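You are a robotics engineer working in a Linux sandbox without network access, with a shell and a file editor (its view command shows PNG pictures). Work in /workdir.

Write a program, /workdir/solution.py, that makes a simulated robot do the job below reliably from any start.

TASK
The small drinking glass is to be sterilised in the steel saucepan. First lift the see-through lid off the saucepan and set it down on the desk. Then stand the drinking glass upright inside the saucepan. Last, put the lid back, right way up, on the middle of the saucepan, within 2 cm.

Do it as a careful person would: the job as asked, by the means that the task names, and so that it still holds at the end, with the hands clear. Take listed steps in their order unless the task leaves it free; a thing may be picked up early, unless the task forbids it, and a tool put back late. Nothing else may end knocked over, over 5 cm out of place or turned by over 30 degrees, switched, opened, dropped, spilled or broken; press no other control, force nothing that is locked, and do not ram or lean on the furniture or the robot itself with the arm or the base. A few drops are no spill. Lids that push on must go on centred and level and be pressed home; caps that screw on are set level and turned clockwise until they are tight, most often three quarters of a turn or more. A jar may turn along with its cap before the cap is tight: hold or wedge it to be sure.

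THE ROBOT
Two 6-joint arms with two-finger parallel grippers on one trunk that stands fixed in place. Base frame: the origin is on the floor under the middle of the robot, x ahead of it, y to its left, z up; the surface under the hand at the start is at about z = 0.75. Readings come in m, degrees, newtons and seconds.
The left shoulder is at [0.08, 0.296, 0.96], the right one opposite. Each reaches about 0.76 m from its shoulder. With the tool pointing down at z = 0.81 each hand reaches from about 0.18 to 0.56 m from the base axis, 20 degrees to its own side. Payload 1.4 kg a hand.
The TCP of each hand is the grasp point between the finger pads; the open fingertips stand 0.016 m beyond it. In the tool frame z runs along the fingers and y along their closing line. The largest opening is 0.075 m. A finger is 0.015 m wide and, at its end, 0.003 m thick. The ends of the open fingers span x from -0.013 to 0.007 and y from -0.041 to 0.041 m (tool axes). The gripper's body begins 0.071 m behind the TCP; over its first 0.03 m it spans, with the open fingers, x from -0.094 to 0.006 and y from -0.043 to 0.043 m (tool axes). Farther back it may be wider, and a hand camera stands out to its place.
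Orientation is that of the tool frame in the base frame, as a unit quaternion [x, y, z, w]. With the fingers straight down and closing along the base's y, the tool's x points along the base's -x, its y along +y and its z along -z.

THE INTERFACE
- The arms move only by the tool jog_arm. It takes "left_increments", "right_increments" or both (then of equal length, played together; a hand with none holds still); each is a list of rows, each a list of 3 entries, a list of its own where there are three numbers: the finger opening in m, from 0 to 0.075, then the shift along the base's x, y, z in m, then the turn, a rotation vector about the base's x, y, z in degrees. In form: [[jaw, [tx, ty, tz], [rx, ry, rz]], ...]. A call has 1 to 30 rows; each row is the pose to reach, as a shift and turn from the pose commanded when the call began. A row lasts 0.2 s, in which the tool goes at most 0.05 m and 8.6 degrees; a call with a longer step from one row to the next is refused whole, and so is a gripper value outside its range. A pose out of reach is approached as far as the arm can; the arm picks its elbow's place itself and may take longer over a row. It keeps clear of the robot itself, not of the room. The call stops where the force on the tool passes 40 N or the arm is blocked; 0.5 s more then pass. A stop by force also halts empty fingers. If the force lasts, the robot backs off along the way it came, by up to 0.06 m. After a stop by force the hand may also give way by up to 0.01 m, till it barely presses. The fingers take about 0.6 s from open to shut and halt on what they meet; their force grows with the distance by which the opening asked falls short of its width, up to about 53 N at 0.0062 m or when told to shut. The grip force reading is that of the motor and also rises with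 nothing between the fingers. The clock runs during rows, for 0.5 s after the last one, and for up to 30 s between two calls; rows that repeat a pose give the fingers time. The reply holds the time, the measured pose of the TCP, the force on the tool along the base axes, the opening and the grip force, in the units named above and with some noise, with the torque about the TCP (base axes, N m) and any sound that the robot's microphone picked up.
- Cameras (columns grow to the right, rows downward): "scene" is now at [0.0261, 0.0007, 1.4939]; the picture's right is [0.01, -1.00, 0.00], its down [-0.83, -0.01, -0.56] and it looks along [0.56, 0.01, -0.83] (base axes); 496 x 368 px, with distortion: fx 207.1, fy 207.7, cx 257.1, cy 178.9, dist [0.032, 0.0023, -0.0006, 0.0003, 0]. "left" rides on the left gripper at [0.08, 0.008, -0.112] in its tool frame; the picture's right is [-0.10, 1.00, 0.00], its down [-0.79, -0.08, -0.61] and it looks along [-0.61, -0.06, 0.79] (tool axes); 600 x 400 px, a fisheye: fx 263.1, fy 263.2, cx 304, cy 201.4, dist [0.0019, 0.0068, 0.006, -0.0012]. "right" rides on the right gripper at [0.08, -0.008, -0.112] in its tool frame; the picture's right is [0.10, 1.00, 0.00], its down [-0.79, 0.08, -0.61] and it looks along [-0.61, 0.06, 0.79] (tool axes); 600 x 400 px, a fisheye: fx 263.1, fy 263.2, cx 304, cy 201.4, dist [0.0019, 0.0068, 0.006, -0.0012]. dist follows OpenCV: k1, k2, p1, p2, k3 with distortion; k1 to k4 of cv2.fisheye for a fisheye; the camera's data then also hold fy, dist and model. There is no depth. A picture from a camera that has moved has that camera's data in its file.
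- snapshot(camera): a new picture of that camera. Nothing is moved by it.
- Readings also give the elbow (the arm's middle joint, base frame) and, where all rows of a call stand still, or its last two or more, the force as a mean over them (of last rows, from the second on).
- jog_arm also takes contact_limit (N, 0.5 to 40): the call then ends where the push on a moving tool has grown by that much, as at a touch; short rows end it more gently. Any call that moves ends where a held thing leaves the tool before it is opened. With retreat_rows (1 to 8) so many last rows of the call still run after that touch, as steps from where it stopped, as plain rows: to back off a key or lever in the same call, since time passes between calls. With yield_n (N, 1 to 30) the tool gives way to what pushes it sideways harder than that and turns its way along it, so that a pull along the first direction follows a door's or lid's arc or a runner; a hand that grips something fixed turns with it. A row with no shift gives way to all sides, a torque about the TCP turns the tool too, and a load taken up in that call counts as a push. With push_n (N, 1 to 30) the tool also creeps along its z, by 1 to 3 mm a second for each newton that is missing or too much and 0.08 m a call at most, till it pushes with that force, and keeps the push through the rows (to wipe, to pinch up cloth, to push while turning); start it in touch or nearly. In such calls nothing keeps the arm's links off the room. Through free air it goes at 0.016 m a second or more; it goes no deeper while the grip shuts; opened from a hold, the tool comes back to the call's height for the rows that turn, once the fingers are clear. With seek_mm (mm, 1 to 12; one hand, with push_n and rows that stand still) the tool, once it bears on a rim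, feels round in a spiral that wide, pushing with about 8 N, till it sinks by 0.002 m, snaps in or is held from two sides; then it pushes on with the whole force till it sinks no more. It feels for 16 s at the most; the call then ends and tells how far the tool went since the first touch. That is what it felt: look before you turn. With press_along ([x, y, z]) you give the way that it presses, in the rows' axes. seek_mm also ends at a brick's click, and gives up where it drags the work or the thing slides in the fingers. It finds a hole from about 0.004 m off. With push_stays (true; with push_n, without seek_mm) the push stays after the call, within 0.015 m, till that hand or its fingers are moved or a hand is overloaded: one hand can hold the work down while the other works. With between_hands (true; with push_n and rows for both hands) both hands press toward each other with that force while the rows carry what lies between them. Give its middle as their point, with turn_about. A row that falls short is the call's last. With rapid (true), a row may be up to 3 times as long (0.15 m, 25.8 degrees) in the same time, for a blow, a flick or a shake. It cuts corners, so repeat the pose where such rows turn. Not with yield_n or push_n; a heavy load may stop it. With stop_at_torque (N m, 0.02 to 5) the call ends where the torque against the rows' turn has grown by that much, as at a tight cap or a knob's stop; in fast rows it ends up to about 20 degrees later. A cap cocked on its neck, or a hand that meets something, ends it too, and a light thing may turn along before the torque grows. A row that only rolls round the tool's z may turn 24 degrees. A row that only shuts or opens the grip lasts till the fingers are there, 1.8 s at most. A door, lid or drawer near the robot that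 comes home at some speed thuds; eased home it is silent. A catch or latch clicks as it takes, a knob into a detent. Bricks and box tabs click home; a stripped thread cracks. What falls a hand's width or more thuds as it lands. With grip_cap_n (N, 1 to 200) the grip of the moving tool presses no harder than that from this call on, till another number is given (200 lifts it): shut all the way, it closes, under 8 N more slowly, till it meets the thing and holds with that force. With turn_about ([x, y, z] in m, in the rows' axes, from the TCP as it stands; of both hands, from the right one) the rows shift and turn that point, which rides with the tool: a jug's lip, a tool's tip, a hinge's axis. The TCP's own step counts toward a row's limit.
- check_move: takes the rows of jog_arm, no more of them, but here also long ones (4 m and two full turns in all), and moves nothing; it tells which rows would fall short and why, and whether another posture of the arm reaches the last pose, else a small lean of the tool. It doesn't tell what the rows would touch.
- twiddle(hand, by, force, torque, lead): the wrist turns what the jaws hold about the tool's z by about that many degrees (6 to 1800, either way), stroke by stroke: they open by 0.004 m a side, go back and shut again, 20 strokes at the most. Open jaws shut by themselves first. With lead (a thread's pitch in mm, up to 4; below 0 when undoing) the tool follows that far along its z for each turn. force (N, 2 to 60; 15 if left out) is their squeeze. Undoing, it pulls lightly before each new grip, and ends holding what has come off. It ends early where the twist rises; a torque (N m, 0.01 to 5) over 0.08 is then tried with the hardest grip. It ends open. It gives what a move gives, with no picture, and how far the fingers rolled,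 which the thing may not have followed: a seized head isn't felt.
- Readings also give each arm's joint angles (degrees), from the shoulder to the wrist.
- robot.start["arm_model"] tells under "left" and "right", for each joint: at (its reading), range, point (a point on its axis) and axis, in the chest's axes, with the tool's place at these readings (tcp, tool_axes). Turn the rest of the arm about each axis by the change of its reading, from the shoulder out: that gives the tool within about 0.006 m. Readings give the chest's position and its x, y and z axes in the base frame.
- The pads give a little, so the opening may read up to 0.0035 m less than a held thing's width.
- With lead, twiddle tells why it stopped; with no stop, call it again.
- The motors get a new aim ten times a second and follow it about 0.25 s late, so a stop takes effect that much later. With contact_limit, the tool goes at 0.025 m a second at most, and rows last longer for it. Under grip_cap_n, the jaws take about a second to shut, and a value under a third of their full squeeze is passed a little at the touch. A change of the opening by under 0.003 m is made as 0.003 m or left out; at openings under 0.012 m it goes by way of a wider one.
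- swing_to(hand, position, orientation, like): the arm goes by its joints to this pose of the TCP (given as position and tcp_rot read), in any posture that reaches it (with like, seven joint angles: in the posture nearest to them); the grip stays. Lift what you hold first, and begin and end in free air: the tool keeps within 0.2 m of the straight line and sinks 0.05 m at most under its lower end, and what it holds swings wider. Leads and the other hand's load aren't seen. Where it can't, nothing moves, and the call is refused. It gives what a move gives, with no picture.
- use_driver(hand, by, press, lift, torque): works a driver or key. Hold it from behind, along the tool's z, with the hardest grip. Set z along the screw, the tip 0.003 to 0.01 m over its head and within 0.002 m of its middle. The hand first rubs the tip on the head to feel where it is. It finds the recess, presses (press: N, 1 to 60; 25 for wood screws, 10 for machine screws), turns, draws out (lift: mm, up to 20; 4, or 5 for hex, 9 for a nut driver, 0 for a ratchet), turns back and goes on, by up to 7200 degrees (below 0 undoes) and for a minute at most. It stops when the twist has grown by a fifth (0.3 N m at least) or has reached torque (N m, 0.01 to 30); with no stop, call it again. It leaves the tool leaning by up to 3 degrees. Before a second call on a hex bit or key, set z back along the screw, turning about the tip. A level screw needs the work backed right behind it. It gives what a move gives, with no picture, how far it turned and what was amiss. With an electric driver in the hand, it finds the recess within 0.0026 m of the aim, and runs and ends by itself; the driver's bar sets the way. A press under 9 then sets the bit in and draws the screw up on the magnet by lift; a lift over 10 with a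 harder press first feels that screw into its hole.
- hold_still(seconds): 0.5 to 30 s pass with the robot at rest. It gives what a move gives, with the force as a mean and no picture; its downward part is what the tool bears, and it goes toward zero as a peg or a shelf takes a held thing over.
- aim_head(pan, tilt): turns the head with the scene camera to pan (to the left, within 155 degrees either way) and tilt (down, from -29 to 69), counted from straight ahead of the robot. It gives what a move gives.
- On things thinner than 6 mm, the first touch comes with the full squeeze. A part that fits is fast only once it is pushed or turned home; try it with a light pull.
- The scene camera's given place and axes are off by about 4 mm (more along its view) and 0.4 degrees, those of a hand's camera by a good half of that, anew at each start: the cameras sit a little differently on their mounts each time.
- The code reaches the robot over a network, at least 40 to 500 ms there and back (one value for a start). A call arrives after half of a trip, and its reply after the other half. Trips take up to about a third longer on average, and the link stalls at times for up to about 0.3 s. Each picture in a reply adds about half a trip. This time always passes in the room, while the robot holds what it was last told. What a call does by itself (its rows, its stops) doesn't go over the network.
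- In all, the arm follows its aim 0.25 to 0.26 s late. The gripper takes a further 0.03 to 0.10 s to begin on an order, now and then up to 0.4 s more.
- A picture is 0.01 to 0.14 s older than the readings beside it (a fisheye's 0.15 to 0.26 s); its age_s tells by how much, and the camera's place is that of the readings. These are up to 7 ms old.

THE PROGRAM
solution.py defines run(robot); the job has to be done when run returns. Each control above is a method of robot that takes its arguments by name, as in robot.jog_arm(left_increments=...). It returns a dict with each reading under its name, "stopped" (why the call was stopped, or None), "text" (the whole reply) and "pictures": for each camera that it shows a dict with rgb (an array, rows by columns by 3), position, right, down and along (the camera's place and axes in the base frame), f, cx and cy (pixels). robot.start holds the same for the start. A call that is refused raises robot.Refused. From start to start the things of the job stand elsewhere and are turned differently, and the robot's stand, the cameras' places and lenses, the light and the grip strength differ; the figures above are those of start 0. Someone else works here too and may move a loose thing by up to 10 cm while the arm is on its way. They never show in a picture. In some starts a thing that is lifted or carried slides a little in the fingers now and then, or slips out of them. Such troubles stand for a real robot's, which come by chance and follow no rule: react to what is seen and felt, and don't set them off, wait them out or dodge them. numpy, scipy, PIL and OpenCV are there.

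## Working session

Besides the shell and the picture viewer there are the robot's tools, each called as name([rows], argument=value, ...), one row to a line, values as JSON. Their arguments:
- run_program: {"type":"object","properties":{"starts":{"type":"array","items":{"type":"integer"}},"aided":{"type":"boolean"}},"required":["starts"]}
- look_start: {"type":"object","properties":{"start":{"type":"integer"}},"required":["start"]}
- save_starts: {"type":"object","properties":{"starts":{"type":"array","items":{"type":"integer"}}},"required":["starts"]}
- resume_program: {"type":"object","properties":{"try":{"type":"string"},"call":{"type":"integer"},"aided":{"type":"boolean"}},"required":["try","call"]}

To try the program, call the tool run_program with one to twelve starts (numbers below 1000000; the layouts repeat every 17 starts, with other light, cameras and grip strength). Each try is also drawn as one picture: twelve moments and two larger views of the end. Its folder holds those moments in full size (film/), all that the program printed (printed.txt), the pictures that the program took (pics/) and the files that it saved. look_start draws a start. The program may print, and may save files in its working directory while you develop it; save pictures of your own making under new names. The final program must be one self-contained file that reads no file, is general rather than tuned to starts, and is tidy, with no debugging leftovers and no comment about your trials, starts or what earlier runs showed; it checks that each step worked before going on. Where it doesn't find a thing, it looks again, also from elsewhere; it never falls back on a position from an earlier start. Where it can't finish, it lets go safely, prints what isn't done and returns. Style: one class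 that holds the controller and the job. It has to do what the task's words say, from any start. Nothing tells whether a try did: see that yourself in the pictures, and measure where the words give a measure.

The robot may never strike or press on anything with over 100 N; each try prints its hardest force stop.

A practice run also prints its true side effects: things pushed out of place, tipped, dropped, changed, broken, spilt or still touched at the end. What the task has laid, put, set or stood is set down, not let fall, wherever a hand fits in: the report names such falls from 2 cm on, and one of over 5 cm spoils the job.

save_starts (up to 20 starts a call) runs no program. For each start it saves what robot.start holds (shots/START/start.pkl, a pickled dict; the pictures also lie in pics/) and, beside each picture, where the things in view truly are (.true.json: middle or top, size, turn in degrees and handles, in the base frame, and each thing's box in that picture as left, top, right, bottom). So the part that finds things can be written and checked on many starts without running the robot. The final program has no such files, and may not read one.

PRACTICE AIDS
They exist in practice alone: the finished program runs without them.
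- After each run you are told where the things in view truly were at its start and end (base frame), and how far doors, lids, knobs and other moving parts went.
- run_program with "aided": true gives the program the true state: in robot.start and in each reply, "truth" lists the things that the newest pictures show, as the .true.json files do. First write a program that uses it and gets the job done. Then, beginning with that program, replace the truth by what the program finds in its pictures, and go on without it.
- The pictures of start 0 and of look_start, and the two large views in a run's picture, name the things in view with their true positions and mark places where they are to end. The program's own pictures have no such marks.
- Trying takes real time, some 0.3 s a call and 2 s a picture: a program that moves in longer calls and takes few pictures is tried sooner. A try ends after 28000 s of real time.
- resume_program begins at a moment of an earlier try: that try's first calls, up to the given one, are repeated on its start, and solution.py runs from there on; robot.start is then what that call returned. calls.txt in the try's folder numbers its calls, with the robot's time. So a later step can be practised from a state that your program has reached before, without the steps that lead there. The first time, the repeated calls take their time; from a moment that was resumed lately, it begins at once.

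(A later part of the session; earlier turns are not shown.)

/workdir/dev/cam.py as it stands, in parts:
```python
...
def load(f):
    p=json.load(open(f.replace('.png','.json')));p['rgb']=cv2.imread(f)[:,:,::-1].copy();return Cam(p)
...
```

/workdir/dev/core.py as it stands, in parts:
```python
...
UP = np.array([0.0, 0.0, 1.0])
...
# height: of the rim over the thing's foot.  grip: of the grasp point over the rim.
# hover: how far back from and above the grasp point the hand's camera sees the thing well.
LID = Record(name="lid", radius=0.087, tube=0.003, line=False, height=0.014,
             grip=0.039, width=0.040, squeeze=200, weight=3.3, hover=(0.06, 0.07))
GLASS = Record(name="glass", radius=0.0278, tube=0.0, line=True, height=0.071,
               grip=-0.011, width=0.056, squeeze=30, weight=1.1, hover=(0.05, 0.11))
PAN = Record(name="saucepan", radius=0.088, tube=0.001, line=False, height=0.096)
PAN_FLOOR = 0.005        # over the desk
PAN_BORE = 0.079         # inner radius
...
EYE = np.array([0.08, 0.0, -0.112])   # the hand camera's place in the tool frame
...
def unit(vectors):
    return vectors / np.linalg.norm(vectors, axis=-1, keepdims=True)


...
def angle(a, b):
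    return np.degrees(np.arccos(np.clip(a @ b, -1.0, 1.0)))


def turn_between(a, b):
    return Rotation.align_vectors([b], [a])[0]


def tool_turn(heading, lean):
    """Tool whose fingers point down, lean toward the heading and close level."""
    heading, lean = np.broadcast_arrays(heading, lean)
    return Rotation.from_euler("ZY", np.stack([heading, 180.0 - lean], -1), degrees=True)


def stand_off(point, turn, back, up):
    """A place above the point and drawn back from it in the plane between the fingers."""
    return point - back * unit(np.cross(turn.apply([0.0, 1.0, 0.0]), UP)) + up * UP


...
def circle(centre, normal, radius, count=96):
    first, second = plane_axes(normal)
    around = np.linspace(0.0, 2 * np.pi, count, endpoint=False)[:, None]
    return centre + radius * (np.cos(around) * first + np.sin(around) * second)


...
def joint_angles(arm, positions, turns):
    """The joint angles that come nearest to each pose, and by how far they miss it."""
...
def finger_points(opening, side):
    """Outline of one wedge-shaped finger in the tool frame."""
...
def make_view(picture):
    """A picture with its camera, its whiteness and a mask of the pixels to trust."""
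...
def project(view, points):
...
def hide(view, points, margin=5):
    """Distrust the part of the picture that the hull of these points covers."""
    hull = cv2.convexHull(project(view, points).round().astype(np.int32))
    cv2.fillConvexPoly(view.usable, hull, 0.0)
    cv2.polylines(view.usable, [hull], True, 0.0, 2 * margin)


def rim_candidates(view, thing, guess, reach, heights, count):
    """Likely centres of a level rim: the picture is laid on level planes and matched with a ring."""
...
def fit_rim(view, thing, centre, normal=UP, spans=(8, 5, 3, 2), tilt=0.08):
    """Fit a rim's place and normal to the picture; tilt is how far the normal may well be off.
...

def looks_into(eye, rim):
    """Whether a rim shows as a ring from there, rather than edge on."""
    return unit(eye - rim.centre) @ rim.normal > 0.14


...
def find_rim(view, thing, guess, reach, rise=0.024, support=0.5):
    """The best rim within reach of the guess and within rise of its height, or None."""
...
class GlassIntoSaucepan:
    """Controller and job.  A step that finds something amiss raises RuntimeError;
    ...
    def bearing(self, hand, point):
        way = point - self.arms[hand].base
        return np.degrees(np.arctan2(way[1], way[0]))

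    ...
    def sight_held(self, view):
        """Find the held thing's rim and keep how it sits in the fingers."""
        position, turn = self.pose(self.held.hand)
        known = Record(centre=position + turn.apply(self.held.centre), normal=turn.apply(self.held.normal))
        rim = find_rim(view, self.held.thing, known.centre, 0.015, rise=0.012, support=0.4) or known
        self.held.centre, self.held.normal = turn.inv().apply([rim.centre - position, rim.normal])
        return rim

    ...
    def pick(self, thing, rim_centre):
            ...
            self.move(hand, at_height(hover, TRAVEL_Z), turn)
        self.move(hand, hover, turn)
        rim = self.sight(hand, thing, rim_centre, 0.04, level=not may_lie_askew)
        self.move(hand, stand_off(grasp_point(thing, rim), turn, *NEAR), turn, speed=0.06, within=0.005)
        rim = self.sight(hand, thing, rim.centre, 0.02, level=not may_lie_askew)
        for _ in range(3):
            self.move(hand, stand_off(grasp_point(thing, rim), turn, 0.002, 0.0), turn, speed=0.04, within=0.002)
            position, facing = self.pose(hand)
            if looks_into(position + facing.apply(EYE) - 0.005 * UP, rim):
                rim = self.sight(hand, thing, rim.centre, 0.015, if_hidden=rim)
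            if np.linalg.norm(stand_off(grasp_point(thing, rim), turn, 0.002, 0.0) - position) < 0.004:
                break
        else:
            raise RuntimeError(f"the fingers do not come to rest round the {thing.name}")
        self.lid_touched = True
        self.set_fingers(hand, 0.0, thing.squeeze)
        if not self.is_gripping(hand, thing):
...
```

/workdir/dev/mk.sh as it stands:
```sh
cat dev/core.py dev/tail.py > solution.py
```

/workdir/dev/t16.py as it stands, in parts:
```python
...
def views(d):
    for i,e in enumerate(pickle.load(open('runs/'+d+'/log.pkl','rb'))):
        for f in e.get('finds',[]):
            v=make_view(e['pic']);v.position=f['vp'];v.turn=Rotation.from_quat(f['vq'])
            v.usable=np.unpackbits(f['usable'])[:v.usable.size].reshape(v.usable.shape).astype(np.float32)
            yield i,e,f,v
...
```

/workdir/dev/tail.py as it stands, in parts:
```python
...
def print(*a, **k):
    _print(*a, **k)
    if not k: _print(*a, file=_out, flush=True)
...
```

View /workdir/dev/a.png

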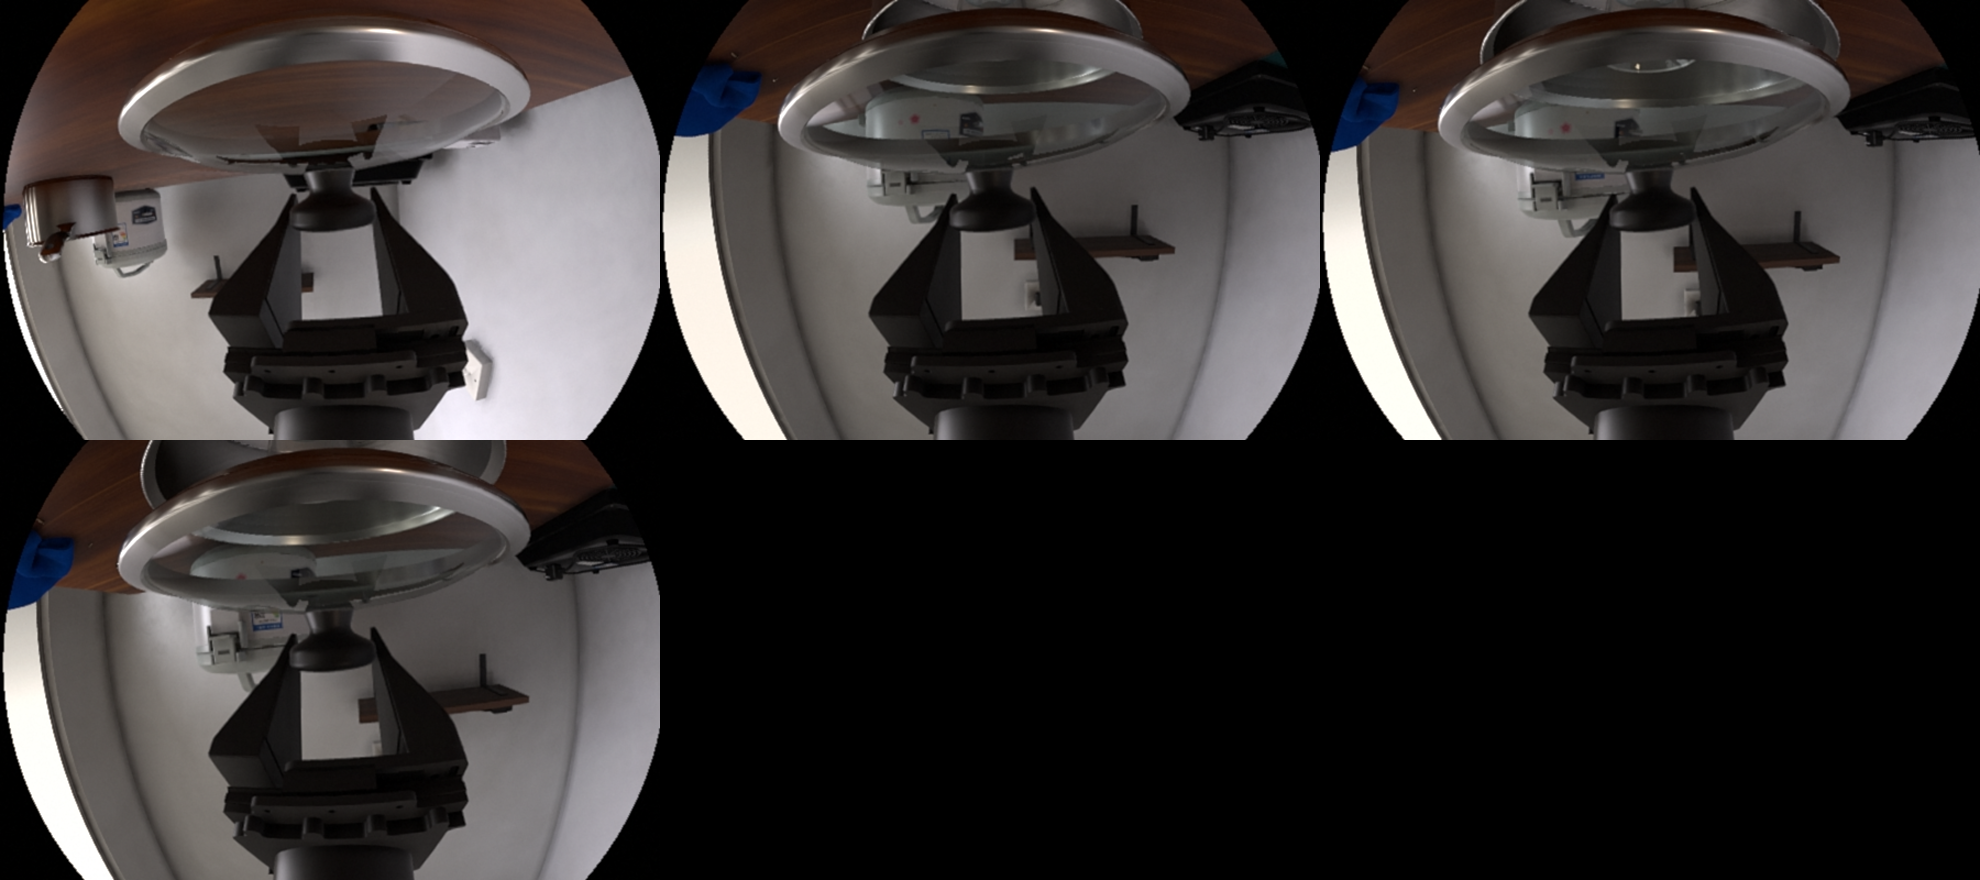

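```bash
cd /workdir && python - <<'EOF'
p='dev/core.py';s=open(p).read()
def rep(a,b):
    global s
    assert s.count(a)==1,(s.count(a),a)
    s=s.replace(a,b)
rep('''# hover: how far back from and above the grasp point the hand's camera sees the thing well.
LID = Record(name="lid", radius=0.087, tube=0.003, line=False, height=0.014,
             grip=0.039, width=0.040, squeeze=200, weight=3.3, hover=(0.06, 0.07))
GLASS = Record(name="glass", radius=0.0278, tube=0.0, line=True, height=0.071,
               grip=-0.011, width=0.056, squeeze=30, weight=1.1, hover=(0.05, 0.11))
''','''# hover: how far back from and above the grasp point the hand's camera sees the thing well.
# steep: the least sine of the angle at which that camera can measure the rim between the fingers.
LID = Record(name="lid", radius=0.087, tube=0.003, line=False, height=0.014,
             grip=0.039, width=0.040, squeeze=200, weight=3.3, hover=(0.06, 0.07), steep=0.36)
GLASS = Record(name="glass", radius=0.0278, tube=0.0, line=True, height=0.071,
               grip=-0.011, width=0.056, squeeze=30, weight=1.1, hover=(0.05, 0.11), steep=0.15)
''')
rep('''def looks_into(eye, rim):
    """Whether a rim shows as a ring from there, rather than edge on."""
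    return unit(eye - rim.centre) @ rim.normal > 0.14
''','''def looks_into(eye, rim, steep=0.11):
    """Whether a rim shows as a ring from there, rather than edge on."""
    return unit(eye - rim.centre) @ rim.normal > steep
''')
rep('''        known = Record(centre=position + turn.apply(self.held.centre), normal=turn.apply(self.held.normal))
        rim = find_rim(view, self.held.thing, known.centre, 0.015, rise=0.012, support=0.4) or known
''','''        rim = Record(centre=position + turn.apply(self.held.centre), normal=turn.apply(self.held.normal))
        if looks_into(view.position, rim, self.held.thing.steep):
            rim = find_rim(view, self.held.thing, rim.centre, 0.015, rise=0.012, support=0.4) or rim
''')
rep("if looks_into(position + facing.apply(EYE) - 0.005 * UP, rim):","if looks_into(position + facing.apply(EYE), rim, thing.steep):")
open(p,'w').write(s)
EOF
sh dev/mk.sh; awk 'length>120' dev/core.py; python -c "import ast;ast.parse(open('solution.py').read())"
```

```text
(no output)
```

run_program(starts=[45,61,62,11,28,79,96,78,8,15,73,80], aided=true)

```text
start 45: the program ran to its end; ended at 185 s after 95 calls; force stops 0; side effects: none; picture: runs/017_start45/film.png
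truly, at the start (base frame, m): saucepan lid middle [0.669, 0.02, 0.865], turned 137.0 degrees; repair desk top [0.722, 0.05, 0.75], turned -90.0 degrees; small glass middle [0.359, -0.164, 0.786], turned -148.0 degrees; saucepan middle [0.608, 0.076, 0.799], turned 137.0 degrees
truly, at the end (base frame, m): saucepan lid middle [0.669, 0.019, 0.865], turned 146.0 degrees; repair desk top [0.722, 0.05, 0.75], turned -90.0 degrees; small glass middle [0.675, 0.019, 0.791], turned -114.0 degrees; saucepan middle [0.608, 0.076, 0.799], turned 137.0 degrees
truly, parts that move: lid latch turns from 0 (shut) to 60 (open) degrees: -0 at the start, -0 to -0 on the way, -0 at the end; cook lever slides from 0 (shut) to 12 (open) mm: -0 at the start, -0 to -0 on the way, -0 at the end; rice cooker lid turns from 0 (shut) to 93 (open) degrees: -0 at the start, -0 to -0 on the way, -0 at the end
Done: the glass stands in the saucepan and the lid is back on.

start 61: the program ran to its end; ended at 203 s after 105 calls; force stops 0; side effects: none; picture: runs/017_start61/film.png
truly, at the start (base frame, m): saucepan lid middle [0.604, -0.087, 0.865], turned 103.0 degrees; repair desk top [0.672, 0.05, 0.75], turned -90.0 degrees; small glass middle [0.328, -0.09, 0.786], turned -104.0 degrees; saucepan top [0.604, -0.087, 0.755], turned 103.0 degrees; saucepan middle [0.585, -0.006, 0.799], turned 103.0 degrees
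truly, at the end (base frame, m): saucepan lid middle [0.605, -0.086, 0.865], turned 101.0 degrees; repair desk top [0.672, 0.05, 0.75], turned -90.0 degrees; small glass middle [0.623, -0.081, 0.791], turned -121.0 degrees; saucepan top [0.605, -0.087, 0.755], turned 104.0 degrees; saucepan middle [0.585, -0.006, 0.799], turned 104.0 degrees
truly, parts that move: lid latch turns from 0 (shut) to 60 (open) degrees: -0 at the start, -0 to -0 on the way, -0 at the end; rice cooker lid turns from 0 (shut) to 93 (open) degrees: -0 at the start, -0 to -0 on the way, -0 at the end; cook lever slides from 0 (shut) to 12 (open) mm: -0 at the start, -0 to -0 on the way, -0 at the end
Done: the glass stands in the saucepan and the lid is back on.

start 62: the program ran to its end; ended at 474 s after 227 calls; force stops 0; side effects: none; picture: runs/017_start62/film.png
truly, at the start (base frame, m): saucepan lid middle [0.669, 0.02, 0.865], turned 137.0 degrees; repair desk top [0.722, 0.05, 0.75], turned -90.0 degrees; small glass middle [0.359, -0.164, 0.786], turned -148.0 degrees; saucepan middle [0.608, 0.076, 0.799], turned 137.0 degrees
truly, at the end (base frame, m): saucepan lid middle [0.437, 0.381, 0.779], turned 138.0 degrees; small glass middle [0.662, 0.022, 0.791], turned -115.0 degrees; saucepan top [0.669, 0.019, 0.755], turned 137.0 degrees; saucepan middle [0.608, 0.075, 0.799], turned 137.0 degrees
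truly, parts that move: lid latch turns from 0 (shut) to 60 (open) degrees: -0 at the start, -0 to -0 on the way, -0 at the end; cook lever slides from 0 (shut) to 12 (open) mm: -0 at the start, -0 to -0 on the way, -0 at the end; rice cooker lid turns from 0 (shut) to 93 (open) degrees: -0 at the start, -0 to -0 on the way, -0 at the end
Setback: the left camera does not find the saucepan.
Setback: the left camera does not find the saucepan.
Setback: the left camera does not find the saucepan.
Setback: the left camera does not find the saucepan.
Setback: the left camera does not find the saucepan.
Setback: the left camera does not find the saucepan.
Setback: the left camera does not find the saucepan.
Setback: the left camera does not find the saucepan.
Setback: the left camera does not find the saucepan.
Setback: the left camera does not find the saucepan.
Not done: the glass stands in the saucepan, but the lid is not back on.

start 11: the program ran to its end; ended at 185 s after 94 calls; force stops 0; side effects: none; picture: runs/017_start11/film.png
truly, at the start (base frame, m): saucepan lid middle [0.669, 0.02, 0.865], turned 137.0 degrees; repair desk top [0.722, 0.05, 0.75], turned -90.0 degrees; small glass middle [0.359, -0.164, 0.786], turned -148.0 degrees; saucepan middle [0.608, 0.076, 0.799], turned 137.0 degrees
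truly, at the end (base frame, m): saucepan lid middle [0.669, 0.019, 0.865], turned 145.0 degrees; small glass middle [0.674, 0.015, 0.791], turned -115.0 degrees; saucepan middle [0.608, 0.076, 0.799], turned 137.0 degrees
truly, parts that move: lid latch turns from 0 (shut) to 60 (open) degrees: -0 at the start, -0 to -0 on the way, -0 at the end; cook lever slides from 0 (shut) to 12 (open) mm: -0 at the start, -0 to -0 on the way, -0 at the end; rice cooker lid turns from 0 (shut) to 93 (open) degrees: -0 at the start, -0 to -0 on the way, -0 at the end
Done: the glass stands in the saucepan and the lid is back on.

start 28: the program ran to its end; ended at 447 s after 225 calls; force stops 0; side effects: none; picture: runs/017_start28/film.png
truly, at the start (base frame, m): saucepan lid middle [0.669, 0.02, 0.865], turned 137.0 degrees; repair desk top [0.722, 0.05, 0.75], turned -90.0 degrees; small glass middle [0.359, -0.164, 0.786], turned -148.0 degrees; saucepan middle [0.608, 0.076, 0.799], turned 137.0 degrees
truly, at the end (base frame, m): saucepan lid middle [0.443, 0.453, 0.779], turned 157.0 degrees; repair desk top [0.722, 0.05, 0.75], turned -90.0 degrees; small glass middle [0.687, 0.013, 0.791], turned -116.0 degrees; saucepan top [0.669, 0.02, 0.755], turned 137.0 degrees; saucepan middle [0.608, 0.076, 0.799], turned 137.0 degrees
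truly, parts that move: lid latch turns from 0 (shut) to 60 (open) degrees: -0 at the start, -0 to -0 on the way, -0 at the end; cook lever slides from 0 (shut) to 12 (open) mm: -0 at the start, -0 to -0 on the way, -0 at the end; rice cooker lid turns from 0 (shut) to 93 (open) degrees: -0 at the start, -0 to -0 on the way, -0 at the end
Setback: the left camera does not find the saucepan.
Setback: the left camera does not find the saucepan.
Setback: the left camera does not find the saucepan.
Setback: the left camera does not find the saucepan.
Setback: the left camera does not find the saucepan.
Setback: the left camera does not find the saucepan.
Setback: the left camera does not find the saucepan.
Setback: the left camera does not find the saucepan.
Setback: the left camera does not find the saucepan.
Setback: the left camera does not find the saucepan.
Not done: the glass stands in the saucepan, but the lid is not back on.

start 79: the program ran to its end; ended at 216 s after 99 calls; force stops 0; side effects: none; picture: runs/017_start79/film.png
truly, at the start (base frame, m): saucepan lid middle [0.669, 0.02, 0.865], turned 137.0 degrees; repair desk top [0.722, 0.05, 0.75], turned -90.0 degrees; small glass middle [0.359, -0.164, 0.786], turned -148.0 degrees; saucepan middle [0.608, 0.076, 0.799], turned 137.0 degrees
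truly, at the end (base frame, m): saucepan lid middle [0.669, 0.018, 0.866], turned 128.0 degrees; repair desk top [0.722, 0.05, 0.75], turned -90.0 degrees; small glass middle [0.675, 0.015, 0.791], turned -115.0 degrees; saucepan middle [0.608, 0.076, 0.799], turned 137.0 degrees
truly, parts that move: lid latch turns from 0 (shut) to 60 (open) degrees: -0 at the start, -0 to -0 on the way, -0 at the end; cook lever slides from 0 (shut) to 12 (open) mm: -0 at the start, -0 to -0 on the way, -0 at the end; rice cooker lid turns from 0 (shut) to 93 (open) degrees: -0 at the start, -0 to -0 on the way, -0 at the end
Done: the glass stands in the saucepan and the lid is back on.

start 96: the program ran to its end; ended at 500 s after 233 calls; force stops 0; side effects: none; picture: runs/017_start96/film.png
truly, at the start (base frame, m): saucepan lid middle [0.669, 0.02, 0.865], turned 137.0 degrees; repair desk top [0.722, 0.05, 0.75], turned -90.0 degrees; small glass middle [0.359, -0.164, 0.786], turned -148.0 degrees; saucepan middle [0.608, 0.076, 0.799], turned 137.0 degrees
truly, at the end (base frame, m): saucepan lid middle [0.444, 0.381, 0.779], turned 140.0 degrees; repair desk top [0.722, 0.05, 0.75], turned -90.0 degrees; small glass middle [0.679, 0.008, 0.791], turned -116.0 degrees; saucepan top [0.669, 0.018, 0.755], turned 137.0 degrees; saucepan middle [0.608, 0.075, 0.799], turned 137.0 degrees
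truly, parts that move: lid latch turns from 0 (shut) to 60 (open) degrees: -0 at the start, -0 to -0 on the way, -0 at the end; cook lever slides from 0 (shut) to 12 (open) mm: -0 at the start, -0 to -0 on the way, -0 at the end; rice cooker lid turns from 0 (shut) to 93 (open) degrees: -0 at the start, -0 to -0 on the way, -0 at the end
Setback: the left camera does not find the saucepan.
Setback: the left camera does not find the saucepan.
Setback: the left camera does not find the saucepan.
Setback: the left camera does not find the saucepan.
Setback: the right camera does not find the saucepan.
Setback: the right camera does not find the saucepan.
Setback: the left camera does not find the saucepan.
Setback: the left camera does not find the saucepan.
Setback: the left camera does not find the saucepan.
Setback: the left camera does not find the saucepan.
Not done: the glass stands in the saucepan, but the lid is not back on.

start 78: the program ran to its end; ended at 224 s after 94 calls; force stops 0; side effects: none; picture: runs/017_start78/film.png
truly, at the start (base frame, m): saucepan lid middle [0.604, -0.087, 0.865], turned 103.0 degrees; repair desk top [0.672, 0.05, 0.75], turned -90.0 degrees; small glass middle [0.328, -0.09, 0.786], turned -104.0 degrees; saucepan top [0.604, -0.087, 0.755], turned 103.0 degrees; saucepan middle [0.585, -0.006, 0.799], turned 103.0 degrees
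truly, at the end (base frame, m): saucepan lid middle [0.603, -0.088, 0.865], turned 112.0 degrees; repair desk top [0.672, 0.05, 0.75], turned -90.0 degrees; small glass middle [0.621, -0.081, 0.791], turned -121.0 degrees; saucepan top [0.604, -0.087, 0.755], turned 103.0 degrees; saucepan middle [0.585, -0.006, 0.799], turned 103.0 degrees
truly, parts that move: lid latch turns from 0 (shut) to 60 (open) degrees: -0 at the start, -0 to -0 on the way, -0 at the end; rice cooker lid turns from 0 (shut) to 93 (open) degrees: -0 at the start, -0 to -0 on the way, -0 at the end; cook lever slides from 0 (shut) to 12 (open) mm: -0 at the start, -0 to -0 on the way, -0 at the end
Done: the glass stands in the saucepan and the lid is back on.

start 8: the program ran to its end; ended at 231 s after 102 calls; force stops 0; side effects: none; picture: runs/017_start8/film.png
truly, at the start (base frame, m): saucepan lid middle [0.535, 0.19, 0.865], turned 96.0 degrees; small glass middle [0.508, -0.112, 0.786], turned 144.0 degrees; saucepan top [0.535, 0.19, 0.755], turned 96.0 degrees; saucepan middle [0.526, 0.273, 0.799], turned 96.0 degrees
truly, at the end (base frame, m): saucepan lid middle [0.536, 0.188, 0.866], turned 97.0 degrees; repair desk top [0.672, 0.15, 0.75], turned -90.0 degrees; small glass middle [0.553, 0.185, 0.791], turned 173.0 degrees; saucepan top [0.535, 0.19, 0.755], turned 96.0 degrees; saucepan middle [0.526, 0.273, 0.799], turned 96.0 degrees
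truly, parts that move: lid latch turns from 0 (shut) to 60 (open) degrees: -0 at the start, -0 to -0 on the way, -0 at the end; cook lever slides from 0 (shut) to 12 (open) mm: -0 at the start, -0 to -0 on the way, -0 at the end; pen button slides from 0 (shut) to 5 (open) mm: -0 at the start, -0 to -0 on the way, -0 at the end
Done: the glass stands in the saucepan and the lid is back on.

start 15: the program ran to its end; ended at 174 s after 97 calls; force stops 0; side effects: none; picture: runs/017_start15/film.png
truly, at the start (base frame, m): saucepan lid middle [0.497, 0.11, 0.865], turned 154.0 degrees; small glass middle [0.44, -0.166, 0.786], turned 81.0 degrees; saucepan top [0.497, 0.11, 0.755], turned 154.0 degrees; saucepan middle [0.422, 0.147, 0.799], turned 154.0 degrees
truly, at the end (base frame, m): saucepan lid middle [0.499, 0.11, 0.866], turned 154.0 degrees; small glass middle [0.512, 0.125, 0.791], turned 105.0 degrees; saucepan top [0.498, 0.11, 0.755], turned 154.0 degrees; saucepan middle [0.423, 0.146, 0.799], turned 154.0 degrees; microfibre cloth middle [0.596, -0.33, 0.772], its own corners [[0.626, -0.242, 0.753], [0.708, -0.41, 0.757], [0.566, -0.411, 0.759], [0.538, -0.25, 0.753]], 38% lying open
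truly, parts that move: lid latch turns from 0 (shut) to 60 (open) degrees: -0 at the start, -0 to -0 on the way, -0 at the end; power bank button slides from 0 (shut) to 1 (open) mm: -0 at the start, -0 to -0 on the way, -0 at the end; cook lever slides from 0 (shut) to 12 (open) mm: -0 at the start, -0 to -0 on the way, -0 at the end
Done: the glass stands in the saucepan and the lid is back on.

start 73: the program ran to its end; ended at 187 s after 97 calls; force stops 0; side effects: none; picture: runs/017_start73/film.png
truly, at the start (base frame, m): saucepan lid middle [0.609, 0.135, 0.865], turned -84.0 degrees; repair desk top [0.672, 0.1, 0.75], turned -90.0 degrees; small glass middle [0.42, -0.023, 0.786], turned 123.0 degrees; saucepan top [0.609, 0.135, 0.755], turned -84.0 degrees; saucepan middle [0.617, 0.052, 0.799], turned -84.0 degrees
truly, at the end (base frame, m): saucepan lid middle [0.609, 0.133, 0.866], turned -83.0 degrees; repair desk top [0.672, 0.1, 0.75], turned -90.0 degrees; small glass middle [0.629, 0.127, 0.791], turned 146.0 degrees; saucepan top [0.609, 0.135, 0.755], turned -84.0 degrees; saucepan middle [0.617, 0.052, 0.799], turned -84.0 degrees
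truly, parts that move: lid latch turns from 0 (shut) to 60 (open) degrees: -0 at the start, -0 to -0 on the way, -0 at the end; cook lever slides from 0 (shut) to 12 (open) mm: -0 at the start, -0 to -0 on the way, -0 at the end; power bank button slides from 0 (shut) to 1 (open) mm: -0 at the start, -0 to -0 on the way, -0 at the end
Done: the glass stands in the saucepan and the lid is back on.

start 80: the program ran to its end; ended at 225 s after 125 calls; force stops 0; side effects: none; picture: runs/017_start80/film.png
truly, at the start (base frame, m): saucepan lid middle [0.587, -0.06, 0.865], turned 80.0 degrees; repair desk top [0.672, 0.05, 0.75], turned -90.0 degrees; small glass middle [0.418, -0.169, 0.786], turned -145.0 degrees; saucepan top [0.587, -0.06, 0.755], turned 80.0 degrees; saucepan middle [0.601, 0.022, 0.799], turned 80.0 degrees
truly, at the end (base frame, m): saucepan lid middle [0.588, -0.06, 0.865], turned 69.0 degrees; repair desk top [0.672, 0.05, 0.75], turned -90.0 degrees; small glass middle [0.606, -0.052, 0.791], turned -137.0 degrees; saucepan top [0.587, -0.06, 0.755], turned 81.0 degrees; saucepan middle [0.601, 0.022, 0.799], turned 81.0 degrees
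truly, parts that move: lid latch turns from 0 (shut) to 60 (open) degrees: -0 at the start, -0 to -0 on the way, -0 at the end; rice cooker lid turns from 0 (shut) to 93 (open) degrees: -0 at the start, -0 to -0 on the way, -0 at the end; cook lever slides from 0 (shut) to 12 (open) mm: -0 at the start, -0 to -0 on the way, -0 at the end
  !! 72 stopped in row 9 (right hand): the held thing left the tool; the commanded pose is now the measured one []
Setback: the lid has left the fingers.
  !! 87 stopped in row 8 (right hand): the held thing left the tool; the commanded pose is now the measured one []
Setback: the lid has left the fingers.
Done: the glass stands in the saucepan and the lid is back on.
```

```bash
cd /workdir && for s in 62 28 96 45 11 79; do echo == $s; grep -A2 "seat_lid left" runs/017_start$s/log.txt | grep -v "^--" | grep "LOOK\|find sauce" | head -4 | cut -c1-120; done; cat dev/sc.py
```

```text
== 62
  LOOK 18 #77 t=165.9 attempt/seat_lid left [('n lid', [0.61, 0.043, 0.93], 0), ('glass', [0.662, 0.022, 0.791], 0), ('c
    find saucepan None
  LOOK 19 #79 t=167.7 attempt/seat_lid left [('n lid', [0.61, 0.042, 0.929], 0), ('glass', [0.662, 0.022, 0.791], 0), ('
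    find saucepan None
== 28
  LOOK 18 #80 t=160.9 attempt/seat_lid left [('n lid', [0.609, 0.041, 0.929], 3), ('glass', [0.687, 0.013, 0.791], 0), (
    find saucepan None
  LOOK 19 #82 t=162.5 attempt/seat_lid left [('n lid', [0.61, 0.04, 0.931], 3), ('glass', [0.687, 0.013, 0.791], 0), ('c
    find saucepan None
== 96
  LOOK 18 #78 t=173.5 attempt/seat_lid left [('n lid', [0.613, 0.042, 0.933], 1), ('glass', [0.679, 0.008, 0.791], 0), (
    find saucepan None
  LOOK 19 #80 t=175.6 attempt/seat_lid left [('n lid', [0.612, 0.041, 0.932], 1), ('glass', [0.679, 0.008, 0.791], 0), (
    find saucepan None
== 45
  LOOK 18 #77 t=154.0 attempt/seat_lid left [('n lid', [0.597, 0.056, 0.934], 0), ('glass', [0.675, 0.019, 0.791], 0), (
    find saucepan [0.6707 0.023  0.8457] d=[ 3.3  0.7 -0.3] n=[-1.7  1.1] share 0.44 sup 0.95
  LOOK 19 #80 t=157.9 attempt/seat_lid left [('n lid', [0.625, 0.042, 0.907], 1), ('glass', [0.675, 0.019, 0.791], 0), (
    find saucepan [0.6733 0.0251 0.842 ] d=[ 5.9  0.  -1.2] n=[-0.1  0.4] share 0.35 sup 0.65
== 11
  LOOK 18 #75 t=152.3 attempt/seat_lid left [('n lid', [0.601, 0.049, 0.932], 0), ('glass', [0.674, 0.015, 0.791], 0), (
    find saucepan [0.6868 0.0092 0.8445] d=[18.  -7.9 -1.5] n=[ 0.6 -0. ] share 0.48 sup 1.00
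  LOOK 19 #79 t=158.1 attempt/seat_lid left [('n lid', [0.649, 0.026, 0.907], 1), ('glass', [0.674, 0.015, 0.791], 0), (
    find saucepan [0.6763 0.0169 0.8455] d=[-11.6   7.7   0.2] n=[-1.6  0.8] share 0.55 sup 0.98
== 79
  LOOK 18 #80 t=177.7 attempt/seat_lid left [('n lid', [0.605, 0.058, 0.931], 0), ('glass', [0.675, 0.015, 0.791], 0), (
    find saucepan [0.676  0.0143 0.8458] d=[  5.6 -13.8  -0.2] n=[-0.4  0.5] share 0.47 sup 0.98
  LOOK 19 #83 t=182.9 attempt/seat_lid left [('n lid', [0.64, 0.03, 0.908], 0), ('glass', [0.675, 0.015, 0.791], 0), ('c
    find saucepan [0.671  0.0176 0.8452] d=[-4.2  2.5  0.3] n=[-0.4  0.5] share 0.52 sup 0.93
import sys,pickle,cv2,numpy as np
ims=[]
for a in sys.argv[1:]:
    d,i=a.split(':');log=pickle.load(open('runs/'+d+'/log.pkl','rb'))
    e=log[int(i)]
    im=np.ascontiguousarray(e['pic']['rgb'][:,:,::-1])
    if e['cam']=='scene': im=im[40:260,83:413]
    ims.append(cv2.resize(im,(660,440),interpolation=cv2.INTER_CUBIC))
while len(ims)%3:ims.append(ims[0]*0)
cv2.imwrite('dev/a.png',np.vstack([np.hstack(ims[i:i+3]) for i in range(0,len(ims),3)]))
```

```bash
cd /workdir && cat > dev/t20.py <<'EOF'
import sys;sys.path.insert(0,'dev')
from t16 import *
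ims=[]
for a in sys.argv[1:]:
    d,n=a.split(':')
    for i,e,f,v in views(d):
        if i==int(n) and f['thing']=='saucepan':
            im=np.ascontiguousarray(e['pic']['rgb'][:,:,::-1]).astype(np.float32);im[...,0]+=60*(1-v.usable);im=np.clip(im,0,255).astype(np.uint8)
            im=cv2.resize(im[:220,60:560],None,fx=1.9,fy=1.9,interpolation=cv2.INTER_CUBIC)
            for p in project(v,circle(f['guess'],UP,.088,48)): cv2.circle(im,tuple(((p-[60,0])*1.9).round().astype(int).tolist()),1,(0,255,0),-1)
            ims.append(im)
            g=f['guess'];st=[g]+rim_candidates(v,PAN,g,.13,np.arange(-.024,.0241,.006),8)
            print(a,' | '.join(f'{x.share:.2f} {x.support:.2f} d{((x.centre-g)*1000).round()}' for x in sorted([fit_rim(v,PAN,s) for s in st],key=lambda x:-x.share*x.support)[:3]))
while len(ims)%2:ims.append(ims[0]*0)
cv2.imwrite('dev/a.png',np.vstack([np.hstack(ims[i:i+2]) for i in range(0,len(ims),2)]))
EOF
python dev/t20.py 017_start62:18 017_start28:18 017_start96:18 017_start45:18 017_start45:19 017_start11:19
```

```text
017_start62:18 0.19 0.56 d[   7. -116.   26.] | 0.10 0.67 d[ 4. -5. -8.] | 0.12 0.36 d[ -7. -92.  28.]
017_start28:18 0.20 0.40 d[109. -34.  23.] | 0.12 0.39 d[  -4. -108.   26.] | 0.12 0.32 d[-22. -71.  28.]
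017_start96:18 0.25 0.65 d[   5. -130.   27.] | 0.22 0.49 d[108. -34.  25.] | 0.21 0.49 d[ 83. -16.  32.]
017_start45:18 0.46 0.98 d[21. -8. -4.] | 0.45 0.96 d[21. -8. -3.] | 0.45 0.96 d[22. -8. -4.]
017_start45:19 0.38 0.69 d[ 28. -10.  -4.] | 0.35 0.69 d[18. -7. -3.] | 0.35 0.65 d[ 6.  0. -1.]
017_start11:19 0.55 0.98 d[-12.   8.   0.] | 0.55 0.98 d[-12.   8.   0.] | 0.45 0.90 d[ 2.  2. -2.]
```

View /workdir/dev/a.png

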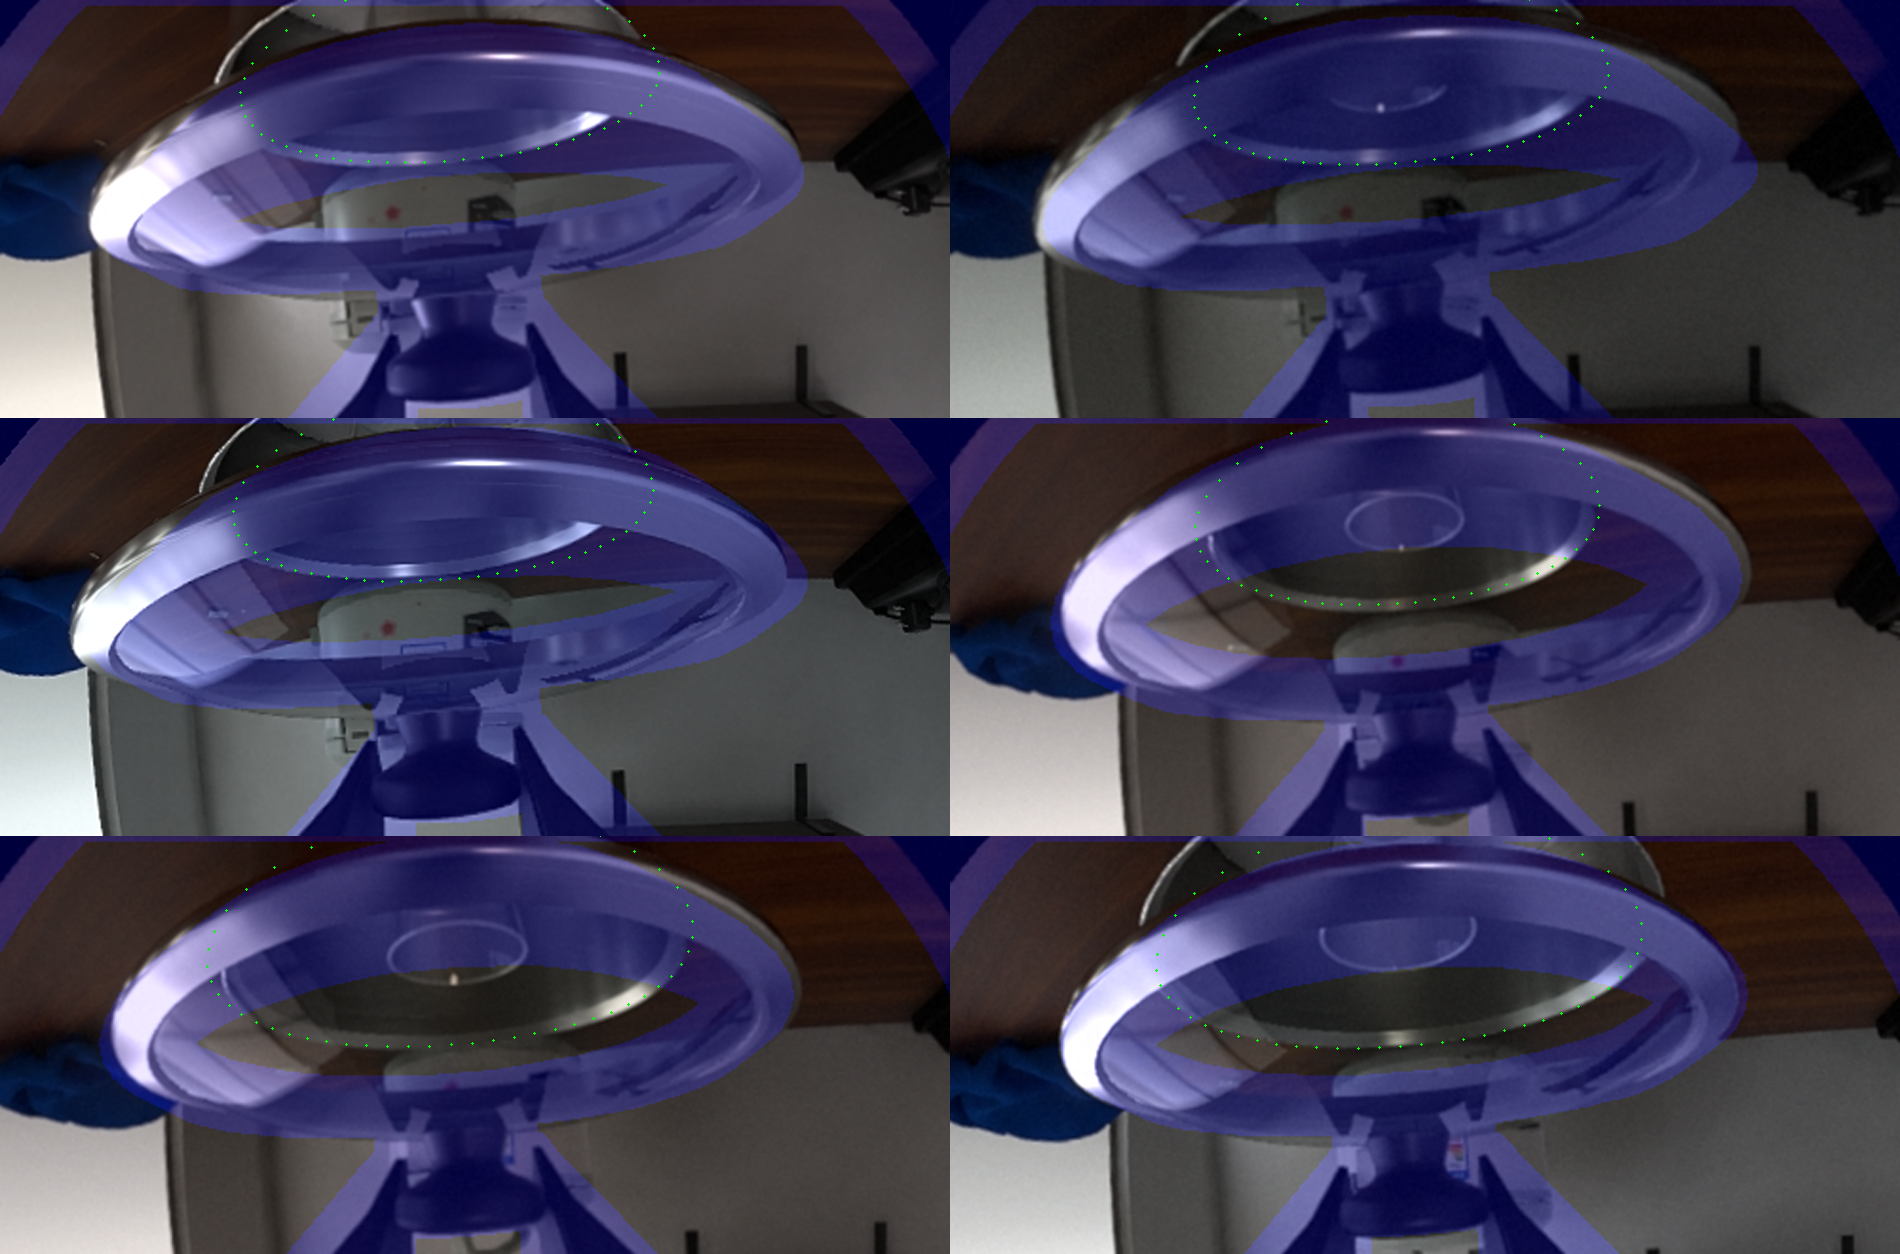

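```bash
cd /workdir && grep PLAN runs/017_start{45,11,79,62,28,96}/log.txt | awk '{print $1,$2,$3,$4,$5,$6,$7,$8}' | sed 's/runs.017_//;s/.log.txt:PLAN//' | awk '{c[$1]++; if(c[$1]<=6) printf "%s%s", (c[$1]==1?"\n"$1" ":" | "), substr($2,1,1)" "$3" "$4" "$8}'; echo; python - <<'EOF'
import sys,pickle;sys.path.insert(0,'dev')
from core import *
np.set_printoptions(precision=0,suppress=True,linewidth=200)
c=GlassIntoSaucepan(Record(start=pickle.load(open('shots/11/start.pkl','rb'))))
P=np.array([.669,.02,.889])
for lean in (35,40,45,50,55,60):
    t=tool_turn(c.bearing('left',P),lean)
    pl=np.array([stand_off(P,t,b,u) for b,u in ((0,0),(0,.03),(.035,.04),(.04,.061),(.07,.061))])
    a,m=joint_angles(c.arms['left'],pl,Rotation.concatenate([t]*len(pl)))
    print(lean,np.degrees(a[:,2]),m*1000,np.degrees(a[0]))
print(np.degrees(c.arms['left'].limits).T)
EOF
grep -h "set_down\|seat_lid/" runs/017_start{45,11,79}/log.txt | grep -o "el [0-9]*" | awk '$2<70{printf "%s ",$2}'
```

```text
start45 l 55 0 4.7 | l 55 0 3.5 | l 50 0 2.1 | l 50 0 12.4 | l 55 -8 3.0 | l 55 0 5.6
start11 l 55 0 5.3 | l 55 0 3.5 | l 50 0 2.1 | l 50 0 13.2 | l 55 -8 3.1 | l 55 0 6.8
start79 l 55 8 4.8 | l 55 0 3.5 | l 50 0 2.1 | l 50 0 12.7 | l 55 0 3.0 | l 55 0 6.1
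start62 l 60 8 5.5 | l 60 0 5.3 | l 50 0 2.1 | l 50 0 16.6 | l 60 0 4.6 | l 60 8 6.0
start28 l 60 8 4.7 | l 60 0 5.3 | l 55 0 3.0 | l 55 0 14.0 | l 60 0 4.6 | l 60 8 5.0
start96 l 60 8 5.0 | l 60 0 5.2 | l 55 0 3.0 | l 55 0 14.5 | l 60 0 4.6 | l 60 8 5.6
35 [20. 20. 20. 20. 20.] [34. 40. 21. 22.  5.] [25. 72. 20. 45. 90.  0.]
40 [20. 20. 20. 20. 41.] [21. 27.  7.  9.  0.] [25. 73. 20. 43. 90.  0.]
45 [20. 20. 37. 33. 56.] [ 8. 13.  0.  0.  0.] [25. 73. 20. 40. 90.  0.]
50 [34. 20. 53. 52. 68.] [0. 0. 0. 0. 0.] [25. 67. 34. 29. 90.  0.]
55 [51. 45. 65. 64. 77.] [0. 0. 0. 0. 0.] [25. 60. 51. 14. 90.  0.]
60 [61. 58. 74. 73. 84.] [0. 0. 0. 0. 0.] [25. 56. 61.  2. 90.  0.]
[[-148.  -88.   20.  -88.    2. -118.]
 [ 173.  118.  175.   88.  178.  118.]]
39 37 37 38 39 38 58 69 68 47 48 50 52 52 53 53 49 39 40 40 40 40 40 58 48 48 47 40 43 46 46 47 48 48 44 41 39 40 42 41 43 43 42 60 58 59 42 43 45 47 49 49 50 50 47 
```

```bash
cd /workdir && cat > dev/t21.py <<'EOF'
# pan sightings past the held lid under different masks: error of (pan - lid) against truth
import sys,glob,pickle;sys.path.insert(0,'dev')
from core import *
from multiprocessing import Pool
np.set_printoptions(precision=0,suppress=True,linewidth=220)
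MASKS={'old':(((0.09,0.0),(0.078,0.007),(0.078,-.014)),3),'A':(((0.09,0.0),(0.078,0.004),(0.078,-.014)),2),'B':(((0.09,0.0),(0.079,0.002),(0.078,-.014)),2)}
def work(d):
    out=[]
    try: log=pickle.load(open(d+'/log.pkl','rb'))
    except Exception: return out
    n=0
    for i,e in enumerate(log):
        fs=[f for f in e.get('finds',[]) if f['thing']=='saucepan']
        T=e['truth']
        if not fs or not e['held'] or e['held'][0]!='lid' or 'saucepan' not in T: continue
        n+=1
        if n>4: break
        f=fs[0];h=e['cam'];p=np.array(e['st'][h+'_position']);t=Rotation.from_quat(e['st'][h+'_tcp_rot'])*Rotation.from_quat(e['trim'][h]).inv()
        lean=angle(e['held'][2],np.array([0,0,-1.]))
        y=np.radians(T['saucepan']['yaw']);P=np.array(T['saucepan']['centre'])-0.083*np.array([np.cos(y),np.sin(y),0])
        res={}
        for k,(pts,m) in MASKS.items():
            v=make_view(e['pic']);v.position=f['vp'];v.turn=Rotation.from_quat(f['vq'])
            for s in (-1,1): hide(v,p+t.apply(finger_points(e['st'][h+'_gripper_width'],s)))
            hide(v,p+t.apply([[x,y,z] for x in (-.09,.01) for y in (-.06,0,.06) for z in (-.068,-.1)]))
            own=Record(centre=p+t.apply(e['held'][1]),normal=t.apply(e['held'][2]))
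            if looks_into(v.position,own,LID.steep): own=find_rim(v,LID,own.centre,.015,rise=.012,support=.4) or own
            band=np.array([circle(own.centre+u*own.normal,own.normal,r,48) for r,u in pts])
            for j in range(48): hide(v,band[:,[j-1,j]].reshape(-1,3),margin=m)
            hide(v,np.concatenate([circle(own.centre+u*own.normal,own.normal,.02) for u in (.016,.045)]))
            r=find_rim(v,PAN,f['guess'],.13)
            if r is None: res[k]=None;continue
            rel=turn_between(r.normal,UP).apply(r.centre-own.centre-.015*own.normal)
            res[k]=(1000*(rel-(P-T['saucepan lid']['centre']))[:2],r.share)
        out.append((d[5:],i,lean,res))
    return out
if __name__=='__main__':
    R=sum(Pool(2).map(work,sorted(glob.glob('runs/01[0257]*')+glob.glob('runs/016*'))),[])
    for lo,hi in ((0,33),(33,48),(48,70)):
        S=[r for r in R if lo<=r[2]<hi]
        for k in MASKS:
            e=[np.linalg.norm(r[3][k][0]) for r in S if r[3][k]]
            print(lo,hi,k,len(S),'none',len(S)-len(e),np.percentile(e,[50,90,100]).round(1).tolist())
    for d,i,lean,res in R:
        if lean>48: print(d,i,round(lean),*[f'{k} {v and v[0]} {v and round(v[1],2)}' for k,v in res.items()])
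EOF
time OMP_NUM_THREADS=1 python dev/t21.py
```

```text
0 33 old 62 none 0 [1.6, 3.8, 6.5]
0 33 A 62 none 0 [1.5, 3.9, 6.5]
0 33 B 62 none 0 [1.5, 3.9, 6.5]
33 48 old 27 none 0 [1.4, 2.3, 3.0]
33 48 A 27 none 0 [1.4, 2.2, 2.9]
33 48 B 27 none 0 [1.4, 2.2, 2.9]
48 70 old 22 none 12 [4.1, 14.2, 14.6]
48 70 A 22 none 0 [4.8, 10.2, 16.2]
48 70 B 22 none 0 [4.5, 12.6, 35.3]
016_start62 45 59 old [-2.  3.] 0.32 A [-2.  3.] 0.46 B [-2.  3.] 0.51
016_start62 46 61 old [-9. -5.] 0.43 A [-9. -5.] 0.53 B [-9. -5.] 0.57
016_start62 56 57 old [-0.  1.] 0.46 A [1. 1.] 0.52 B [0. 1.] 0.56
016_start62 57 57 old [-1.  1.] 0.48 A [-1.  1.] 0.53 B [-1.  1.] 0.54
017_start11 18 55 old [13. -7.] 0.48 A [-5.  1.] 0.49 B [-1. -1.] 0.54
017_start11 19 55 old [-1. -1.] 0.55 A [-1. -1.] 0.58 B [-1. -1.] 0.61
017_start28 18 60 old None None A [ 3. -9.] 0.33 B [ 28. -10.] 0.43
017_start28 19 60 old None None A [  5. -15.] 0.28 B [34. -9.] 0.43
017_start28 25 60 old None None A [-0. -0.] 0.41 B [-0. -0.] 0.5
017_start28 26 60 old None None A [ 4. -7.] 0.36 B [-1.  0.] 0.48
017_start45 18 55 old [-10.  10.] 0.44 A [3. 2.] 0.51 B [-7.  7.] 0.55
017_start45 19 55 old [-4.  9.] 0.35 A [15.  2.] 0.42 B [12.  3.] 0.43
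017_start62 18 59 old None None A [-4.  2.] 0.32 B [-4.  2.] 0.45
017_start62 19 59 old None None A [-4.  1.] 0.36 B [-4.  1.] 0.46
017_start62 25 60 old None None A [-5.  2.] 0.38 B [-4.  2.] 0.47
017_start62 26 60 old None None A [-5.  2.] 0.36 B [-4.  2.] 0.46
017_start79 18 55 old [ 3. -3.] 0.47 A [ 1. -1.] 0.52 B [ 0. -0.] 0.56
017_start79 19 55 old [-2. -0.] 0.52 A [-2. -0.] 0.58 B [-2. -0.] 0.61
017_start96 18 60 old None None A [-3. -4.] 0.33 B [-3. -4.] 0.44
017_start96 19 60 old None None A [-4. -5.] 0.39 B [-4. -5.] 0.46
017_start96 25 60 old None None A [-3. -4.] 0.32 B [-3. -4.] 0.44
017_start96 26 60 old None None A [-2. -4.] 0.33 B [-2. -4.] 0.44
real	0m26.644s
user	0m48.902s
sys	0m1.245s
```

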